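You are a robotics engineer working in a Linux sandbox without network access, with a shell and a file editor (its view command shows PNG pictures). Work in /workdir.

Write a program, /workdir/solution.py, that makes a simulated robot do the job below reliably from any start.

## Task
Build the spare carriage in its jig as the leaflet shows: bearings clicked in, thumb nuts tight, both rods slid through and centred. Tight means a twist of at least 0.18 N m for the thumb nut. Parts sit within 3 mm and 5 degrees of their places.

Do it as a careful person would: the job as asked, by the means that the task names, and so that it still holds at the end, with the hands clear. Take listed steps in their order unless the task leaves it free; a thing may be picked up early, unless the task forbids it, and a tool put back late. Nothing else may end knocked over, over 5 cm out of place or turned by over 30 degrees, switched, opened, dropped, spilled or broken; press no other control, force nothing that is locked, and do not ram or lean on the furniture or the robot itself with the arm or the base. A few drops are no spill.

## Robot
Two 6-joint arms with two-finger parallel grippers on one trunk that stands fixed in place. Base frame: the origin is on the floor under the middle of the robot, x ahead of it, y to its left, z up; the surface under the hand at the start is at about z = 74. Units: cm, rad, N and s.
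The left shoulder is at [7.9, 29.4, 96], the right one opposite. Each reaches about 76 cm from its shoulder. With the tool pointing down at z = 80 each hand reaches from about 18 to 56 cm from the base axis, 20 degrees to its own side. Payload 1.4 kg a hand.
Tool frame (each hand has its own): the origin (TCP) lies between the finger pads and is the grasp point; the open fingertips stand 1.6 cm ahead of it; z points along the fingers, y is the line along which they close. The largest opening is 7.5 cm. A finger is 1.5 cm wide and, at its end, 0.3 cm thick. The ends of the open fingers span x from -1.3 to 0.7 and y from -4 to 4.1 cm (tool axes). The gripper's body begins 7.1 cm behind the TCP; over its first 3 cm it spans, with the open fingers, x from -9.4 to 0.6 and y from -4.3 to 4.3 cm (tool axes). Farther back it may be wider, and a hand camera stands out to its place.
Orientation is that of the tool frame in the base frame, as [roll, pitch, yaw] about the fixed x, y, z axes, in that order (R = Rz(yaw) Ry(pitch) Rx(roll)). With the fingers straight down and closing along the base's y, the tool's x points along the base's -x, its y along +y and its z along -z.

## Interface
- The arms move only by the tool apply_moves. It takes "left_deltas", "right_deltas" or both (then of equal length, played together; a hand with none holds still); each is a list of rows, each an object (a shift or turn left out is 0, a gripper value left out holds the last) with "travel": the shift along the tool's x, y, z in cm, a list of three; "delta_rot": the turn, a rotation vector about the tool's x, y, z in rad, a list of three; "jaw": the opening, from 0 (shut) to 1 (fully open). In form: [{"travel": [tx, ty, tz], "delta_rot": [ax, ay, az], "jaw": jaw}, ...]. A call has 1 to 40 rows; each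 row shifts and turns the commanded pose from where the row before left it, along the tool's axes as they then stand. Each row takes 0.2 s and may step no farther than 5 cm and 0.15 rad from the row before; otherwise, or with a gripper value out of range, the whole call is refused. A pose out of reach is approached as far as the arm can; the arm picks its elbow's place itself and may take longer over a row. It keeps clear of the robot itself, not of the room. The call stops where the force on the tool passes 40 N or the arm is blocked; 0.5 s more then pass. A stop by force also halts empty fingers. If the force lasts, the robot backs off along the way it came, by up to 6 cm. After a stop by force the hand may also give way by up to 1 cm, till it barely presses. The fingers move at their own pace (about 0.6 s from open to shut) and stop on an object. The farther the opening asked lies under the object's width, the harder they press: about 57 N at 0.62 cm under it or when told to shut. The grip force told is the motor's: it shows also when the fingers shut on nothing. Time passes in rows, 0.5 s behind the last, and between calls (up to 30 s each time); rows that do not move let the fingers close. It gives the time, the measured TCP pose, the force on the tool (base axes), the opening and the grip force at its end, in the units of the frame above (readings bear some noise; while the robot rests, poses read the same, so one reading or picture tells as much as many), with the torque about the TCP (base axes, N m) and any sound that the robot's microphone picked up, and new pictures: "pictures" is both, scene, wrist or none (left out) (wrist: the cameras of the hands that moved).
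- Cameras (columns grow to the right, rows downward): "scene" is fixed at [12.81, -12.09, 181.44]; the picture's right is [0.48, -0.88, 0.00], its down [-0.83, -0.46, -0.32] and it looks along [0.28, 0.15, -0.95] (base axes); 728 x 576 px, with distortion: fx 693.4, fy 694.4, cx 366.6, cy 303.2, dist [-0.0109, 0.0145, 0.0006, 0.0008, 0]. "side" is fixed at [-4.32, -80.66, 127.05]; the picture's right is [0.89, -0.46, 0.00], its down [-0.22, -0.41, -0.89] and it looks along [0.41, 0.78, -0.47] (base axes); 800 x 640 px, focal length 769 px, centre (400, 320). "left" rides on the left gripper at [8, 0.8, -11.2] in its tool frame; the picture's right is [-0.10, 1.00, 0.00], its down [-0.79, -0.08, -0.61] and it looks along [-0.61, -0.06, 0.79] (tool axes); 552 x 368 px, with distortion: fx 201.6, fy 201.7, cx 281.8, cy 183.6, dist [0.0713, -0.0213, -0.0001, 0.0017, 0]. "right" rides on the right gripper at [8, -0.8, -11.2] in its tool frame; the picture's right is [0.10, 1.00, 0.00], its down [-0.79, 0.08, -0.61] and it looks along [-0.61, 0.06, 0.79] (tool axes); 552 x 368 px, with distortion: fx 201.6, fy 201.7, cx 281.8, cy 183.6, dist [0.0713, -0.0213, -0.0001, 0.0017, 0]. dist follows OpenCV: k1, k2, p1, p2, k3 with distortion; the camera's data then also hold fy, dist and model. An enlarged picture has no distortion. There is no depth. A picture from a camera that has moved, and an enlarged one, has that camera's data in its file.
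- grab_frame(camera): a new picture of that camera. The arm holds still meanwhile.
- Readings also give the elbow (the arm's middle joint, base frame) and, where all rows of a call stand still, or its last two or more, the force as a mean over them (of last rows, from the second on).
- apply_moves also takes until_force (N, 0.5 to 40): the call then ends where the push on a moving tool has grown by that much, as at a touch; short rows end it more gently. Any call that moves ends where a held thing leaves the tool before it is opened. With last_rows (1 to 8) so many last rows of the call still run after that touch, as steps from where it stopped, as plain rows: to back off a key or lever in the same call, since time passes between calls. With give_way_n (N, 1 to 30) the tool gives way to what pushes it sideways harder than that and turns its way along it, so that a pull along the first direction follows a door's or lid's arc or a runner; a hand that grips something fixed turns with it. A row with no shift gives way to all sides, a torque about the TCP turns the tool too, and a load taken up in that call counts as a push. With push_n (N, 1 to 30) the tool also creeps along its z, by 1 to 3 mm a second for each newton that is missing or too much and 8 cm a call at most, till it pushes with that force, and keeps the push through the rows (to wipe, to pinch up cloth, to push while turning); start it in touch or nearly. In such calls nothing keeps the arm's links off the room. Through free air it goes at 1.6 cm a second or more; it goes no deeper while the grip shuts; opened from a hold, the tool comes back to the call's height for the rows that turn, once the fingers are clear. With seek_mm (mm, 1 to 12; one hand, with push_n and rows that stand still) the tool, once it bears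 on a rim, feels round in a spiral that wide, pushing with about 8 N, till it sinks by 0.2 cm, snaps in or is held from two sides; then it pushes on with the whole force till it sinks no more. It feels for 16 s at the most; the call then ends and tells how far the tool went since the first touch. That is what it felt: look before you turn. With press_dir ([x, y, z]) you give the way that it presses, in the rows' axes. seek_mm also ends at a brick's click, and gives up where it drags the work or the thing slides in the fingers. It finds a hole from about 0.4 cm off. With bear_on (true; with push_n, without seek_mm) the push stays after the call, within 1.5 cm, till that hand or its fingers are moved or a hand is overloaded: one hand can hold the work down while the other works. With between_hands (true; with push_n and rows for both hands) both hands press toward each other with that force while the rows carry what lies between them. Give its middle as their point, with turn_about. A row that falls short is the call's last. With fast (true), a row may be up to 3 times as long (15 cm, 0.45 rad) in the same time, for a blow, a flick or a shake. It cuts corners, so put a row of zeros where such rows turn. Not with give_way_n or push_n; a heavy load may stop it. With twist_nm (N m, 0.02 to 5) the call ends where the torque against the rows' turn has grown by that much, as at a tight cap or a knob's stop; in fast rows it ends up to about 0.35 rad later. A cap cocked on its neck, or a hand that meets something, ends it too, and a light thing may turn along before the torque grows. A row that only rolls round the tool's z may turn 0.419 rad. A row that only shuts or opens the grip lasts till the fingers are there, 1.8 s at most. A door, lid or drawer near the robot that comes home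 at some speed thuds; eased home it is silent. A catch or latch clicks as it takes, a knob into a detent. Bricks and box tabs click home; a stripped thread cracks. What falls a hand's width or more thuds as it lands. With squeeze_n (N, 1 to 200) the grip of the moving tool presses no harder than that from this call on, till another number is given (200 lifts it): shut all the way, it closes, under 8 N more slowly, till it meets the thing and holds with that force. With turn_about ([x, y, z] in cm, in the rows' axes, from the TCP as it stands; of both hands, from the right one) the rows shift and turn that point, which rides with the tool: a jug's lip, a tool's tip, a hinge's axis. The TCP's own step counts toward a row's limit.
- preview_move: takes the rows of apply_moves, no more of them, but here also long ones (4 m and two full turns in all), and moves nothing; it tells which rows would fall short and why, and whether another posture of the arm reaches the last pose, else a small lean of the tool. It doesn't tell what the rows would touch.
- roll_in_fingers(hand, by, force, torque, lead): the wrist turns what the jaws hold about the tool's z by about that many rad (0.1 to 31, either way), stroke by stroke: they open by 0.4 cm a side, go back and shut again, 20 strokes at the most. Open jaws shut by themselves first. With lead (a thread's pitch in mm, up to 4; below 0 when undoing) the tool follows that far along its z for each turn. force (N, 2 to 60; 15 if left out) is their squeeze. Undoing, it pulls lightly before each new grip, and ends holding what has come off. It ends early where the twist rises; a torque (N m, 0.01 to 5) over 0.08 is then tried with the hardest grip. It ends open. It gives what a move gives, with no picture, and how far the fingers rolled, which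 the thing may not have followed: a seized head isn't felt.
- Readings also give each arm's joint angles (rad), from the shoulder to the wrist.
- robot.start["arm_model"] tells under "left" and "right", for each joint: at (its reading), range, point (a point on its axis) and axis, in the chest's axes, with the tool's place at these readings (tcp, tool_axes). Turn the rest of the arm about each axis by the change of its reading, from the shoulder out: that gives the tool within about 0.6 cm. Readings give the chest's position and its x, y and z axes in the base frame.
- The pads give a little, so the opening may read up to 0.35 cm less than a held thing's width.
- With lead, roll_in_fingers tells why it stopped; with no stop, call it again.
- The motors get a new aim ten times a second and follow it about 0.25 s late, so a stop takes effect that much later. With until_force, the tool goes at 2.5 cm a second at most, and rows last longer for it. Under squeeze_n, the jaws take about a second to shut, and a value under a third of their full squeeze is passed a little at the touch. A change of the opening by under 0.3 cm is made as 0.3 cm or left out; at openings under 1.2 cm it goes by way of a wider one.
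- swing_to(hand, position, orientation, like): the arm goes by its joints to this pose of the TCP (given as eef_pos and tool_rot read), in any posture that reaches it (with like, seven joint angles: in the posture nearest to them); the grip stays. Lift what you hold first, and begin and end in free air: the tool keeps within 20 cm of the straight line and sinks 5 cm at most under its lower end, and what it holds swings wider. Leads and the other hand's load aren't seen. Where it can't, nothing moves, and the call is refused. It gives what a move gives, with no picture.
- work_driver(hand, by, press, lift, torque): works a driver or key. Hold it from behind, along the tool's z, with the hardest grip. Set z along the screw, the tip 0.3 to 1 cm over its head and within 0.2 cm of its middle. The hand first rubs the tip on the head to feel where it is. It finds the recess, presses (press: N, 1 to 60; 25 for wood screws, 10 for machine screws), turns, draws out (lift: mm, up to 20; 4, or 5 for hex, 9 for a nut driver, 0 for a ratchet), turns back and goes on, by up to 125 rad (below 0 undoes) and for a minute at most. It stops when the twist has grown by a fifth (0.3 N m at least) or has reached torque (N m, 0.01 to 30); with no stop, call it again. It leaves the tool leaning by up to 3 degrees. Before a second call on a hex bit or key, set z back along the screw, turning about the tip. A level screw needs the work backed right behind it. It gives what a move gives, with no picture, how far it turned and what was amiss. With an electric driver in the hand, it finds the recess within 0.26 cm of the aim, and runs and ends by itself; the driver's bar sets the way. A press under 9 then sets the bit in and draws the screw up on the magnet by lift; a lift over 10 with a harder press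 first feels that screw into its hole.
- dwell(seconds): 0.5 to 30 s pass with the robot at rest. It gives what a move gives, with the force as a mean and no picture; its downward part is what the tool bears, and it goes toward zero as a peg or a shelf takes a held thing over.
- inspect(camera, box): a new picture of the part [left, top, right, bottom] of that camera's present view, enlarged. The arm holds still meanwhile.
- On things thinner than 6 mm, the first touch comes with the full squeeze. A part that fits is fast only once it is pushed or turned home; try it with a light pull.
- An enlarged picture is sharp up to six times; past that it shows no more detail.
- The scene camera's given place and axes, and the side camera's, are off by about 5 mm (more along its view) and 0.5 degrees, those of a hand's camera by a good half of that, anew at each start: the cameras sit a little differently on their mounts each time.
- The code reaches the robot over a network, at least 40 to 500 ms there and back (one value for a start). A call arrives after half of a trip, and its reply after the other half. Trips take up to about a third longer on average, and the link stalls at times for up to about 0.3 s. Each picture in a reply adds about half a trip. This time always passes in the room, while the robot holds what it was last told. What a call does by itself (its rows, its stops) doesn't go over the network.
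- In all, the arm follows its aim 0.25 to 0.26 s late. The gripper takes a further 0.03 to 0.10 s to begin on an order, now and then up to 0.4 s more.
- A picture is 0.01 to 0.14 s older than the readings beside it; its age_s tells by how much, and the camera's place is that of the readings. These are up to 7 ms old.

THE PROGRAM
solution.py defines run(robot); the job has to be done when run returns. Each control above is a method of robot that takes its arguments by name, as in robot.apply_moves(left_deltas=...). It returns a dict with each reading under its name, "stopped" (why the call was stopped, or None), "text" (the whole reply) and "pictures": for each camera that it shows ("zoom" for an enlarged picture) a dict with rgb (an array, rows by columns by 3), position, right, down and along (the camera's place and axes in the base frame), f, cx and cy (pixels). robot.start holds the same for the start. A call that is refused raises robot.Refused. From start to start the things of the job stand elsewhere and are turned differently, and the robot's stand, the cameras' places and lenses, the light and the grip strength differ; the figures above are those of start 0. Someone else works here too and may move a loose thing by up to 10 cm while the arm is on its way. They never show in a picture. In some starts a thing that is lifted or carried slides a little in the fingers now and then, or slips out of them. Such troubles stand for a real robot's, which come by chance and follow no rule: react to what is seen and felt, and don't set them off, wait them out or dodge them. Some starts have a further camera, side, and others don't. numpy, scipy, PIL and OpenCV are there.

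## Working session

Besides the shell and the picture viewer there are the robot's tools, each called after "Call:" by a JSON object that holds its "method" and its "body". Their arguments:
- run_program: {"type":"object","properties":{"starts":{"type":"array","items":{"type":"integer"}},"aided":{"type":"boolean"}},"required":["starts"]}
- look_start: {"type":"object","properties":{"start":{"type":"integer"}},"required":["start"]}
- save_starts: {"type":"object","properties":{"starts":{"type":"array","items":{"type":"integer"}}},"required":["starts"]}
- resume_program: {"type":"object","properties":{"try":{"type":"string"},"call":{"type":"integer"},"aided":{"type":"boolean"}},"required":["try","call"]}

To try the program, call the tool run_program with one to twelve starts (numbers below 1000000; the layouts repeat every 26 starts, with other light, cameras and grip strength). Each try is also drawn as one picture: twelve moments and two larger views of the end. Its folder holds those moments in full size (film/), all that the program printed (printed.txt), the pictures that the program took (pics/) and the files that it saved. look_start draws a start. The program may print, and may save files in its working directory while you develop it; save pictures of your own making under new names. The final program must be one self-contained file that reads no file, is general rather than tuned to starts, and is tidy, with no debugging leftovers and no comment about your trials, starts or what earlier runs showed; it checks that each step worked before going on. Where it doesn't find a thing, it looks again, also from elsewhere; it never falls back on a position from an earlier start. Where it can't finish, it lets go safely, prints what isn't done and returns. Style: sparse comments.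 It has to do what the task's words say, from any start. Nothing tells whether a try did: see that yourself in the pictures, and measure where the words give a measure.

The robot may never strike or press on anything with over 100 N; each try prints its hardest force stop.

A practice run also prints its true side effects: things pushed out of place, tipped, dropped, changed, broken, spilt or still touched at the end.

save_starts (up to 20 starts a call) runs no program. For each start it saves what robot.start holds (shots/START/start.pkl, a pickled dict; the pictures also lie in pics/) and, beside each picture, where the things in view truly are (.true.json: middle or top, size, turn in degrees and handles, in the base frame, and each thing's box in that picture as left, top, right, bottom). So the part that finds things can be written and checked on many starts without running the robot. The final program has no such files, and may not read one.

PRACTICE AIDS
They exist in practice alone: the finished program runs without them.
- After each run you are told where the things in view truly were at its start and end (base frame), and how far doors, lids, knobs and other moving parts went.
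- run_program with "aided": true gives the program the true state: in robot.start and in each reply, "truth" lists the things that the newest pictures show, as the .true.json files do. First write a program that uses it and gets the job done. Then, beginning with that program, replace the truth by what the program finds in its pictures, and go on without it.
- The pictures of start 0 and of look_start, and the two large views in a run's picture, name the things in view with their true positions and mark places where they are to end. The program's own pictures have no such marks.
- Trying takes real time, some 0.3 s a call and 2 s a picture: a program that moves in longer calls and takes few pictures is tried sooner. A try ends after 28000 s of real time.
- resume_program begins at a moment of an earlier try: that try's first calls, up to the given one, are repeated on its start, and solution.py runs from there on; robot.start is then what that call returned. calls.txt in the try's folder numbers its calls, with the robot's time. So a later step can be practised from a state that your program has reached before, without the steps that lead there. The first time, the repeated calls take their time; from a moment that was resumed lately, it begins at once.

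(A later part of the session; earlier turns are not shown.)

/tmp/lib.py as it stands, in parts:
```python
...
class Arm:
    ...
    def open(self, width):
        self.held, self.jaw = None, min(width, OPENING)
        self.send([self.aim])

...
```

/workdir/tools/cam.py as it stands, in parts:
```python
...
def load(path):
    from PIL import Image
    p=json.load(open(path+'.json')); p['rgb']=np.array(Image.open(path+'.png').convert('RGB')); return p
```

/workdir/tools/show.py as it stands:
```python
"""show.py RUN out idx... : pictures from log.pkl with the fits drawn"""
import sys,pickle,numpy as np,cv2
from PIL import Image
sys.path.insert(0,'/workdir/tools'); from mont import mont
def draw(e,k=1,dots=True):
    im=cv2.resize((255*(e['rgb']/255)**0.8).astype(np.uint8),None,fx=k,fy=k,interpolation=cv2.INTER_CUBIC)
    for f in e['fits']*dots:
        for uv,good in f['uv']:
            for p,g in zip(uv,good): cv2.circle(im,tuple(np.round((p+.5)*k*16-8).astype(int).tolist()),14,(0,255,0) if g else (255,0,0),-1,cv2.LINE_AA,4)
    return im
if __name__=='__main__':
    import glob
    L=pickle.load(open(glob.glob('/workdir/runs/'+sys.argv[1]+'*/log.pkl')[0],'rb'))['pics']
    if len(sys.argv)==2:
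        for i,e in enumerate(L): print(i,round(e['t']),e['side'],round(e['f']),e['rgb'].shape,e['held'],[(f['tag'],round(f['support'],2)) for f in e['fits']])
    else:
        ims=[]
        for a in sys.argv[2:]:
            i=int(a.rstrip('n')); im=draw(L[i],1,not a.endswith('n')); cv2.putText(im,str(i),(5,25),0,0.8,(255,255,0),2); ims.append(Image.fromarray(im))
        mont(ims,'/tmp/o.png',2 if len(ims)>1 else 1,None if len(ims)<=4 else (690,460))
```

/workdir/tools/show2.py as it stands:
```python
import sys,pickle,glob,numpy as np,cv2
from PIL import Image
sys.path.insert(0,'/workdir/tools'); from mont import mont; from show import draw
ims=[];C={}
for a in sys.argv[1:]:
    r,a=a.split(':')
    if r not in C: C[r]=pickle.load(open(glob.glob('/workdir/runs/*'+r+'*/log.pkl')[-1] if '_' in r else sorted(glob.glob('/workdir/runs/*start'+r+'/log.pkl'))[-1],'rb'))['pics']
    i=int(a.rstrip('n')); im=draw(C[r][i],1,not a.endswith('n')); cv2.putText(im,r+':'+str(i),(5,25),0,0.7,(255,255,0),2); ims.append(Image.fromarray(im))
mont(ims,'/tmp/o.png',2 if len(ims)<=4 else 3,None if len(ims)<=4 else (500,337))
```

```bash
cd /workdir; cat src/d_arm.py
```

```text
# ---------------------------------------------------------------- one arm

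GAINS = vec(80, 80, 80, 10, 10, 10)                       # N m per rad
DRAG = vec(0.005, 0.028, 0.018, 0.023, 0.017, 0.014)      # how far friction holds a joint back
SLACK = vec(3.0, 2.2, 0.4, 0.9, 3.3, 2.1) / 1000          # play between a motor and its link
GRAIN = vec(0.6, 0.8, 1.0, 1.2, 1.5, 3.0) / 1000          # smaller steps are not made
# What the motors' readings miss (joint offsets, sag under weight, the stand's place): mean and spread.
USUAL = np.r_[np.zeros(6), -0.008, -0.003, -0.016, 0, np.zeros(3)]
UNKNOWN = np.r_[0.03, 0.025, 0.025, 0.04, 0.04, 0.05, 0.005, 0.005, 0.006, 0.006, 2.0, 2.0, 0.7]
JOINTS = np.arange(6)


class Setback(Exception):
    """A step went wrong and has to be tried anew."""


class Stuck(Exception):
    """The job can't be carried on."""


def twist(a, b):
    """The shift and turn that take pose a to pose b."""
    return np.r_[b.p - a.p, rotvec(b.R @ a.R.T)]


class Arm:
    """Commands joint angles through the tool's rows, ahead of the joints by their friction."""

    def __init__(self, robot, side):
        self.robot, self.side, self.sign = robot, side, 1 if side == "left" else -1
        points = robot.start["arm_model"][side]["point"]
        self.kin = Kinematics(side, vec(*points[0][:2], points[1][2]) + np.round(robot.start["chest position"], 1))
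        self.q, self.play = np.delete(robot.start[side + "_joint angles"], 2), np.zeros(6)
        self.heard = ""
        self.read(robot.start)
        self.lens = robot.start["pictures"][side]
        first = Picture(self.lens)
        self.mount = self.eye = self.reading.inv() @ first.pose
        self.looks, self.tint = 1, table_tint(first, vec(-0.16, -0.2))
        self.errors, self.spread, self.trim = USUAL, np.diag(UNKNOWN ** 2), Pose()
        self.drag = np.array([DRAG, 0 * DRAG, -DRAG])
        self.jaw, self.held, self.hold, self.gripped = OPENING, None, Pose(), 0.0
        self.resume()

    def read(self, reply):
        self.reading = Pose(Rotation.from_euler("xyz", reply[self.side + "_tool_rot"]).as_matrix(),
                            reply[self.side + "_eef_pos"])
        self.follow(self.sharpen(np.delete(reply[self.side + "_joint angles"], 2), self.reading, 0.035, 0.0018))
        self.width, self.stopped = reply[self.side + "_grip_width"], reply["stopped"]
        self.reply = reply
        self.heard += reply.get("heard") or ""

    def sharpen(self, q, pose, shift, turn):
        J, W = self.kin.jacobian(q), stiffness(shift, turn)
        return q + np.linalg.solve(J.T @ W @ J + np.eye(6) / 0.002 ** 2, J.T @ W @ twist(self.kin.forward(q), pose))

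    def follow(self, q):
        self.q, self.play = q, np.clip(self.play + q - self.q, -SLACK, SLACK)

    def links(self):
        return self.q - self.play

    def resume(self):
        """Commands the arm to where it stands."""
        self.aim, here = self.q.copy(), self.kin.forward(self.q)
        with contextlib.suppress(self.robot.Refused):
            self.read(self.robot.swing_to(hand=self.side, position=here.p.tolist(),
                                          orientation=Rotation.from_matrix(here.R).as_euler("xyz").tolist()))
        self.way, self.load = np.zeros(6, int), np.zeros(6)

    def bend(self, q, errors):
        pose, points, axes = self.kin.chain(q)
        masses = np.array([points[2], points[3], pose([-4.4, 0, -12])])
        levers = [(masses[min(j - 1, 2):] - points[j]).sum(0) for j in range(1, 5)]
        weight = [a[0] * r[1] - a[1] * r[0] for a, r in zip(axes[1:5], levers)]
        return errors[:6] + np.r_[0, errors[6:10] * weight / vec(60, 40, 12, 5), 0]

    def model(self, q, errors):
        return self.kin.forward(q + self.bend(q, errors)).moved(errors[10:])

    def pose(self, q=None):
        return self.trim @ self.model(self.links() if q is None else q, self.errors)

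    def solve(self, pose):
        """Link angles at which the tool has this pose, and the room left to the arm's limits."""
        bent, reach = self.kin.inverse((self.trim.inv() @ pose).moved(-self.errors[10:]))
        if reach < 0:
            return bent, reach
        q = bent - self.bend(bent, self.errors)
        straight = (UPPER + FORE) * (1 - math.cos(max(0.0, q[2] - ELBOW_SET) / 2))
        return q, min(reach, straight, 10 * float(np.min(np.minimum(q - LIMITS[:, 0], LIMITS[:, 1] - q))) - 0.3)

    def reachable(self, pose):
        """The pose, drawn toward the shoulder as far as the arm needs."""
        for _ in range(40):
            q, spare = self.solve(pose)
            if spare > 0.08 or q[2] > 0.7:
                break
            pose = pose.moved(0.3 * unit((self.kin.base - pose.p) * (1, 1, 0)))
        return pose

    def holds(self):
        return self.width > self.gripped - 0.45

    def send(self, aims, **options):
        """Runs through these commanded joint angles, a row for each."""
        steps, last = [], self.aim
        for aim in aims:
            shift, turn = self.kin.forward(last).gap(self.kin.forward(aim))
            n = max(1, math.ceil(max(shift / 4.6, turn / 0.14)))
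            steps += [last + (aim - last) * (i + 1) / n for i in range(n)]
            last = aim
        for first in range(0, len(steps), 40):
            poses = [self.kin.forward(q) for q in [self.aim] + steps[first:first + 40]]
            rows = [{"travel": d.p.tolist(), "delta_rot": rotvec(d.R).tolist(), "jaw": self.jaw / OPENING}
                    for d in (a.inv() @ b for a, b in zip(poses, poses[1:]))]
            self.read(self.robot.apply_moves(**{self.side + "_deltas": rows}, **options))
            self.aim, stopped = steps[first + len(rows) - 1], self.stopped
            trace(self, len(rows))  #DBG
            if stopped:
                self.resume()
            if self.held and not self.holds():
                raise Setback("the " + self.held.kind.name + " slipped out")
            if stopped:
                raise Setback(stopped)

    def glide(self, goals, force=None, free=True, rest=1, push=False, **options):
        """Moves the links through these angles, ending with this force (N) on what the tool touches."""
        at, fresh = self.links(), np.zeros(6, bool)
        aim = self.q + np.clip(self.aim - self.load - self.q, self.drag[2], self.drag[0])
        before, load = self.load, np.zeros(6)
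        if force is not None:
            load = self.kin.jacobian(goals[-1])[:3].T @ force / 100 / GAINS
        aims, start = [], self.q
        for i, goal in enumerate(goals):
            moves = np.abs(goal - at) > GRAIN
            self.way = np.where(moves, np.sign(goal - at), self.way).astype(int)
            at, fresh = np.where(moves, goal, at), fresh | moves
            aim = np.where(moves, goal + self.way * SLACK + self.drag[1 - self.way, JOINTS], aim)
            if push:
                load = self.kin.jacobian(goal)[:3].T @ force / 100 / GAINS
            aims.append(aim + before + (load - before) * min(1, (i + 1) / (2 if push else len(goals))))
            self.follow(np.where(moves & (np.abs(goal - goals[-1]) > 0.03), goal + self.way * SLACK, self.q))
        self.load = load
        self.send(aims + aims[-1:] * rest, **options)
        if free and force is None and not before.any():
            for j in np.flatnonzero(fresh):
                way = self.way[j]
                behind = self.aim[j] - self.q[j] + 0.002 * way * (abs(self.q[j] - start[j]) < GRAIN[j] / 2)
                behind = way * DRAG[j] + np.clip(behind - way * DRAG[j], -0.025, 0.025)
                self.drag[1 - way, j] += 0.6 * (behind - self.drag[1 - way, j])

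    def press(self, force, rows=4):
        """Presses with this force on what the tool touches, from the posture in which it stands."""
        load = self.kin.jacobian(self.links())[:3].T @ force / 100 / GAINS
        before, aim = self.aim, self.q + load + DRAG * np.clip(load / DRAG, -1, 1)
        self.load = aim - self.q
        self.send([before + (aim - before) * min(1, (i + 1) / rows) for i in range(rows + 1)])

    def easiest(self, direction, skew):
        """The direction, within an angle of this one, in which a push loads the wrist least."""
        J = self.kin.jacobian(self.links())[:3, 3:].T
        across = about(direction)[:, :2]
        lean = across @ np.linalg.lstsq(J @ across, -J @ direction, rcond=None)[0]
        return direction + unit(lean) * min(norm(lean), math.tan(skew))

    def sweep(self, a, b, step=3.5):
        """Joint angles from a to b, easing off toward the end."""
        shift, angle = self.kin.forward(a).gap(self.kin.forward(b))
        n = math.ceil(1.4 * max(shift / step, angle / 0.11, np.abs(b - a).max() / 0.15)) + 1
        return [a + (b - a) * s * s * (3 - 2 * s) for s in np.arange(1, n + 1) / n]

    def line(self, a, b, step=1.0):
        """Joint angles along the straight way between two poses."""
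        shift, angle = a.gap(b)
        n = max(1, math.ceil(1.3 * max(shift / step, angle / (0.06 * step))))
        return [self.solve(a.toward(b, math.sin(s * math.pi / 2)))[0] for s in np.arange(1, n + 1) / n]

    def move(self, pose, step=1.0, **options):
        self.glide(self.line(self.pose(), pose, step), **options)

    def miss(self, pose, point):
        """What a point of the tool still lacks of its place at this pose."""
        return pose(point) - self.pose()(point)

    def settle(self, pose, point, near=0.035, tries=4):
        """Brings a point of the tool to its place, moving as few joints as will do."""
        for _ in range(tries):
            here, J = self.pose(), self.kin.jacobian(self.links())
            J[:3] += np.cross(J[3:].T, here.R @ point).T
            weight = 1 / vec(0.02, 0.02, 0.04, 0.006, 0.006, 0.006)
            error = np.r_[self.miss(pose, point), rotvec(pose.R @ here.R.T)] * weight
            if norm(error[:3]) < near / 0.02 and norm(error[3:]) < 3:
                return
            J, choices = J * weight[:, None], []
            for used in itertools.product((False, True), repeat=6):
                step = np.linalg.lstsq(J * used, error, rcond=1e-6)[0]
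                step *= np.abs(step) > GRAIN
                noise = GRAIN * np.where(step * self.way < 0, 2.0, 0.6) * (step != 0)
                choices.append((norm(error - J @ step) ** 2 + norm(J * noise) ** 2, step))
            step = min(choices, key=lambda c: c[0])[1]
            if not step.any():
                return
            self.glide([self.links() + step])

    def open(self, width):
        self.held, self.jaw = None, min(width, OPENING)
        self.send([self.aim])

    def shut(self, force):
        self.jaw = 0.0
        self.send([self.aim] * 2, squeeze_n=force)

    def camera(self):
        return self.pose() @ self.eye

    def box(self, points, zoom):
        """The part of the camera's view that holds these points."""
        lens, local = self.lens, self.camera().inv()(points)
        n = local[:, :2] / np.maximum(local[:, 2:], 1)
        r = np.minimum(np.sum(n * n, 1, keepdims=True), 2.5)
        uv = lens["f"] * n * (1 + lens["dist"][0] * r + lens["dist"][1] * r * r) + [lens["cx"], lens["cy"]]
        size = vec(*lens["rgb"].shape[1::-1])
        lo, hi = np.clip(uv.min(0), 0, size), np.clip(uv.max(0), 0, size)
        half = size / 2 * np.clip(((hi - lo) / size).max(), 1 / zoom, 1)
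        middle = np.clip((lo + hi) / 2, half, size - half)
        return np.r_[middle - half, middle + half]

    def look(self, box):
        pic = Picture(self.robot.inspect(camera=self.side, box=np.round(box).astype(int).tolist())["pictures"]["zoom"])
        self.looks += 1
        self.mount = self.mount.toward(self.reading.inv() @ pic.pose, 1 / max(self.looks, 12))
        self.follow(self.sharpen(self.q, pic.pose @ self.mount.inv(), 0.008, 0.0004))
        pic.pose, pic.links, pic.tint = self.camera(), self.links(), self.tint
        pic.hand = finger_solids(self.width), self.eye.inv()
        keep(self, pic)  #DBG
        return pic

    def look_at(self, points, zoom=6.0):
        return self.look(self.box(points, zoom))

    def find_fingers(self):
        """Measures where the camera sits on the gripper."""
        solids, nominal = finger_solids(self.width), self.mount.inv()
        pic = self.look_at(self.pose()(np.vstack([s.corners for s in solids[:4]])))
        fit = Fit([pic], solids, slide(pic, solids, nominal, (), 25), stiffness(0.3, 0.003), prior=nominal)
        if fit.support > 0.7:
            self.eye = fit.pose.inv()
        return fit.support > 0.7

    def expect(self, place):
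        """A fixed thing's pose before the camera, its change with the arm's errors, and its spread."""
        seen = lambda errors: (self.model(self.links(), errors) @ self.eye).inv() @ place
        pose = seen(self.errors)
        H = np.array([twist(pose, seen(self.errors + d)) for d in 1e-4 * np.eye(len(UNKNOWN))]).T / 1e-4
        return pose, H, H @ self.spread @ H.T

    def learn(self, place, fit):
        """Corrects the arm's model by a fitted view of a thing whose place is known."""
        noise = np.linalg.inv(fit.information) + np.linalg.inv(stiffness(0.12, 0.003))
        before = self.errors
        for _ in range(2):
            pose, H, spread = self.expect(place)
            gain = self.spread @ H.T @ np.linalg.inv(spread + noise)
            self.errors = before + gain @ (twist(pose, fit.pose) + H @ (self.errors - before))
        self.spread = self.spread - gain @ H @ self.spread

    def anchor(self, place, seen):
        """Trims the model, for moves close by, so that a thing seen at this pose is at its place."""
        self.trim = place @ (self.camera() @ seen).inv() @ self.trim
```

```bash
cd /workdir; python3 tools/show.py 017_start2002 | awk '$2>=1640 && $2<=1712'
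```

```text
211 1643 right 1214 (372, 552, 3) rod [('held', 0.76), ('reg', 0.72)]
212 1643 right 1079 (372, 552, 3) rod [('reg', 0.72)]
213 1643 right 365 (372, 552, 3) rod [('held', 0.76)]
214 1666 right 382 (372, 552, 3) None [('sight', 0.77)]
215 1676 right 360 (372, 552, 3) None [('sight', 0.69)]
216 1692 right 1176 (372, 552, 3) None []
217 1698 right 310 (372, 552, 3) None [('sight', 0.76)]
218 1698 right 1034 (372, 552, 3) None []
219 1698 right 1224 (372, 552, 3) None []
220 1701 right 271 (372, 552, 3) None [('sight', 0.91)]
221 1701 right 957 (372, 552, 3) None []
222 1701 right 1110 (372, 552, 3) None []
223 1705 right 406 (372, 552, 3) None [('sight', 0.73)]
224 1705 right 1178 (372, 552, 3) None []
225 1705 right 1246 (372, 552, 3) None []
226 1707 right 399 (372, 552, 3) None [('sight', 0.82)]
227 1707 right 1133 (372, 552, 3) None []
228 1707 right 1251 (372, 552, 3) None []
229 1708 right 394 (372, 552, 3) None [('sight', 0.81)]
230 1708 right 1148 (372, 552, 3) None []
231 1708 right 1251 (372, 552, 3) None []
```

```bash
cd /workdir; python3 tools/show2.py 017_start2002:213n 017_start2002:214n 017_start2002:215n 017_start2002:216n 017_start2002:217n 017_start2002:218n 017_start2002:219n 017_start2002:223n 017_start2002:226n
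```

```text
(no output)
```

View /tmp/o.png

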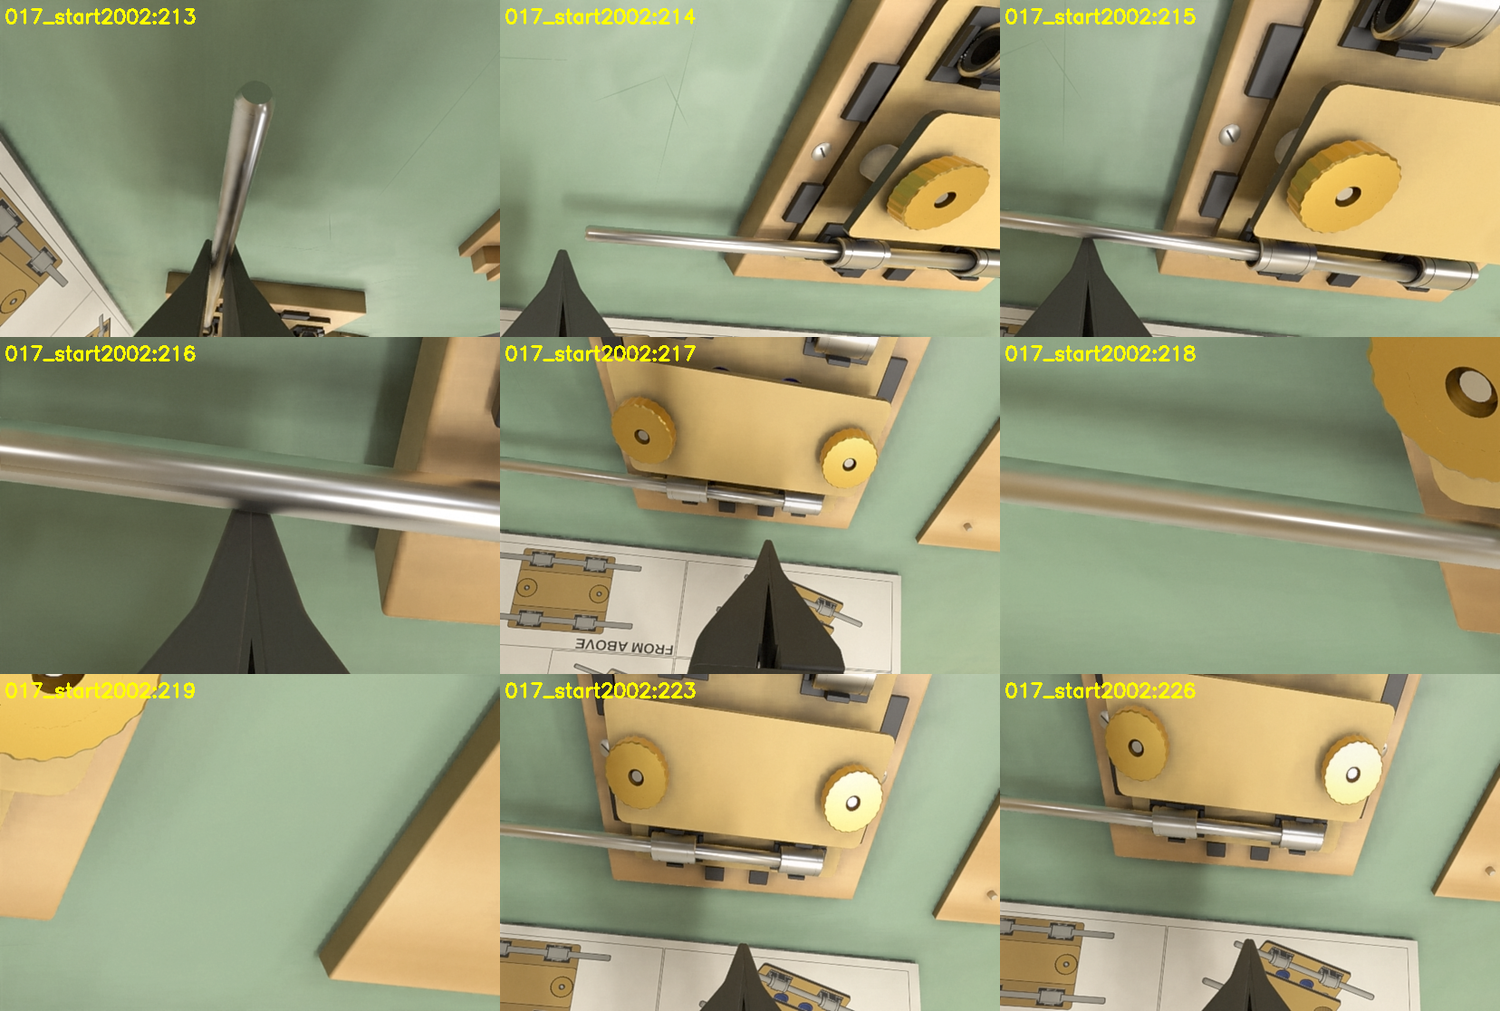

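```bash
cd /workdir; cat tools/tr.py; python3 tools/tr.py 017_start2002 1645 1700 | cut -c1-250
```

```text
exec(open('/tmp/lib.py').read())
import sys,glob
L=pickle.load(open(glob.glob('/workdir/runs/'+sys.argv[1]+'*/log.pkl')[0],'rb'))['trace']
t0,t1=float(sys.argv[2]),float(sys.argv[3])
np.set_printoptions(precision=3,suppress=True,linewidth=250)
for e in L:
    if t0<=e['t']<=t1:
        k=Kinematics(e['side'],vec(6,30 if e['side']=='left' else -30,96))
        d=twist(k.forward(e['q']),k.forward(e['aim']))
        print('%.0f'%e['t'],e['n'],'lag',e['aim']-e['q'],'off',np.round(d[:3],1),np.round(norm(d[3:]),2),'p',np.round(e['p'],2),'F',e['F'],'M',e['M'],'w',e['w'])
1645 2 lag [ 0.004  0.006  0.008  0.011 -0.029 -0.02 ] off [-0.5  0.7 -0.3] 0.04 p [ 52.23 -28.11  77.82] F [-9.3, 0.8, 0.5] M [-0.13, -0.03, -0.07] w 0.71
1646 2 lag [ 0.003  0.006  0.008  0.011 -0.03  -0.02 ] off [-0.5  0.6 -0.3] 0.04 p [ 52.23 -28.04  77.82] F [-7.0, 0.2, 0.5] M [-0.09, -0.02, -0.08] w 0.71
1649 9 lag [ 0.004 -0.061  0.048 -0.042  0.016  0.009] off [ 0.4 -0.1  1.5] 0.05 p [ 52.21 -26.32  77.96] F [9.4, -2.4, -2.2] M [0.12, 0.05, 0.08] w 0.71
1651 9 lag [ 0.003 -0.053  0.033 -0.027  0.013  0.008] off [ 0.4 -0.1  1.6] 0.05 p [ 52.21 -23.6   77.97] F [10.4, -1.4, -2.3] M [0.07, 0.08, 0.06] w 0.71
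1654 8 lag [ 0.    -0.06   0.045 -0.037  0.01   0.006] off [ 0.4 -0.1  1.6] 0.05 p [ 52.25 -20.98  77.96] F [9.4, 0.0, -3.7] M [0.08, 0.09, 0.07] w 0.71
1656 7 lag [ 0.015 -0.055  0.039 -0.046  0.011  0.021] off [0.5 0.6 1.6] 0.05 p [ 52.2  -19.68  77.98] F [7.6, -2.8, -2.2] M [0.4, 0.1, 0.26] w 0.71
1657 1 lag [ 0.001 -0.055  0.039 -0.027  0.011  0.004] off [ 0.3 -0.1  1.5] 0.04 p [ 52.4  -18.99  78.02] F [8.8, -0.7, -2.0] M [0.03, 0.1, 0.07] w 1.62
1659 7 lag [-0.014 -0.059  0.016  0.002  0.01   0.004] off [ 0.4 -0.8  2.2] 0.04 p [ 52.62 -18.96  82.18] F [-0.2, 0.9, -4.6] M [0.1, -0.15, 0.06] w 1.62
1666 30 lag [-0.016 -0.002  0.036 -0.014  0.017  0.004] off [-0.7 -1.  -0.7] 0.03 p [ 52.19 -29.4   81.4 ] F [-12.3, -0.1, 0.3] M [0.09, -0.04, 0.07] w 0.0
1668 8 lag [-0.     0.015  0.047 -0.034  0.018 -0.02 ] off [-0.9 -0.4 -1.7] 0.04 p [ 52.37 -29.33  78.87] F [-0.2, -0.7, 3.4] M [0.14, 0.1, -0.08] w 0.0
1669 2 lag [ 0.     0.007  0.049 -0.033  0.018 -0.021] off [-0.9 -0.4 -1.4] 0.04 p [ 52.11 -29.44  78.17] F [-1.3, -1.1, 2.8] M [0.11, 0.07, -0.06] w 0.0
1670 2 lag [-0.    -0.059  0.053 -0.033  0.016 -0.02 ] off [ 0.2 -0.3  1.4] 0.05 p [ 52.16 -29.47  78.2 ] F [-0.1, -0.6, -2.4] M [0.12, 0.01, -0.08] w 0.0
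1676 25 lag [ 0.005 -0.     0.045 -0.01  -0.007  0.006] off [-1.2  0.2 -1. ] 0.04 p [ 52.79 -22.67  78.64] F [-12.9, -5.0, 0.8] M [0.03, -0.07, 0.1] w 0.0
1678 7 lag [ 0.007 -0.061  0.073 -0.028 -0.042  0.007] off [-0.7  1.   1.1] 0.05 p [ 52.87 -22.29  78.46] F [13.0, 0.3, -0.5] M [-0.14, 0.06, 0.04] w 0.0
1680 6 lag [ 0.014 -0.057  0.067  0.003 -0.047  0.014] off [-1.4  1.3  1.1] 0.05 p [ 52.78 -22.19  78.49] F [10.0, -0.2, -1.4] M [-0.14, -0.08, 0.04] w 0.0
1682 6 lag [ 0.014 -0.056  0.066  0.005 -0.047  0.014] off [-1.4  1.2  1.1] 0.05 p [ 52.69 -21.85  78.49] F [9.5, -0.7, -1.5] M [-0.13, -0.07, 0.08] w 0.0
1684 5 lag [ 0.015 -0.054  0.062  0.008 -0.045  0.011] off [-1.4  1.2  1.1] 0.05 p [ 52.63 -21.54  78.5 ] F [9.1, -1.0, -1.6] M [-0.12, -0.04, 0.09] w 0.0
1686 5 lag [ 0.016 -0.052  0.058  0.013 -0.044  0.011] off [-1.5  1.3  1.1] 0.05 p [ 52.61 -21.4   78.53] F [7.5, -1.6, -1.3] M [-0.11, -0.05, 0.08] w 0.0
1687 5 lag [ 0.018  0.008  0.059  0.015 -0.043  0.015] off [-2.6  1.1 -1.5] 0.09 p [ 52.55 -21.34  78.56] F [-8.4, -5.3, 2.5] M [0.0, 0.01, 0.1] w 0.0
1689 5 lag [ 0.02   0.009  0.057  0.019 -0.044  0.018] off [-2.7  1.2 -1.5] 0.1 p [ 52.55 -21.3   78.56] F [-2.3, -3.7, 2.5] M [-0.04, 0.0, 0.11] w 0.0
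1690 5 lag [ 0.022  0.012  0.056  0.022 -0.044  0.018] off [-2.8  1.2 -1.6] 0.1 p [ 52.54 -21.27  78.55] F [-2.3, -4.0, 2.8] M [0.05, 0.05, 0.08] w 0.0
1692 5 lag [ 0.022  0.013  0.058  0.026 -0.044  0.018] off [-3.   1.2 -1.7] 0.11 p [ 52.55 -21.2   78.49] F [-6.0, -5.6, 1.9] M [0.03, -0.03, 0.05] w 0.0
1694 6 lag [-0.02  -0.054  0.059 -0.013 -0.015 -0.026] off [-0.4 -0.9  1.1] 0.02 p [ 52.67 -21.51  78.42] F [13.5, 4.0, -0.2] M [-0.1, 0.09, -0.08] w 0.0
1696 5 lag [-0.014 -0.074  0.047 -0.018 -0.014 -0.019] off [ 0.2 -0.5  2.3] 0.05 p [ 52.47 -21.6   82.49] F [-0.2, 0.7, -3.3] M [-0.04, -0.1, -0.08] w 0.0
1698 8 lag [ 0.005 -0.072  0.076 -0.054  0.024  0.012] off [ 0.2 -0.   1.6] 0.06 p [51.81 -9.59 83.78] F [12.8, 5.2, -0.2] M [0.04, 0.11, 0.06] w 0.0
```

```bash
cd /workdir; python3 - <<'E'
import pickle,cv2,numpy as np
from PIL import Image
L=pickle.load(open('runs/017_start2002/log.pkl','rb'))['pics']
a=L[215]['rgb'][220:340,250:552]; b=L[223]['rgb'][130:250,130:432]; c=L[214]['rgb'][220:340,250:552]
im=np.vstack([cv2.resize(x,None,fx=4,fy=4,interpolation=cv2.INTER_CUBIC) for x in (c,a,b)]).astype(np.uint8)
Image.fromarray(im).save('/tmp/o.png')
E
```

```text
(no output)
```

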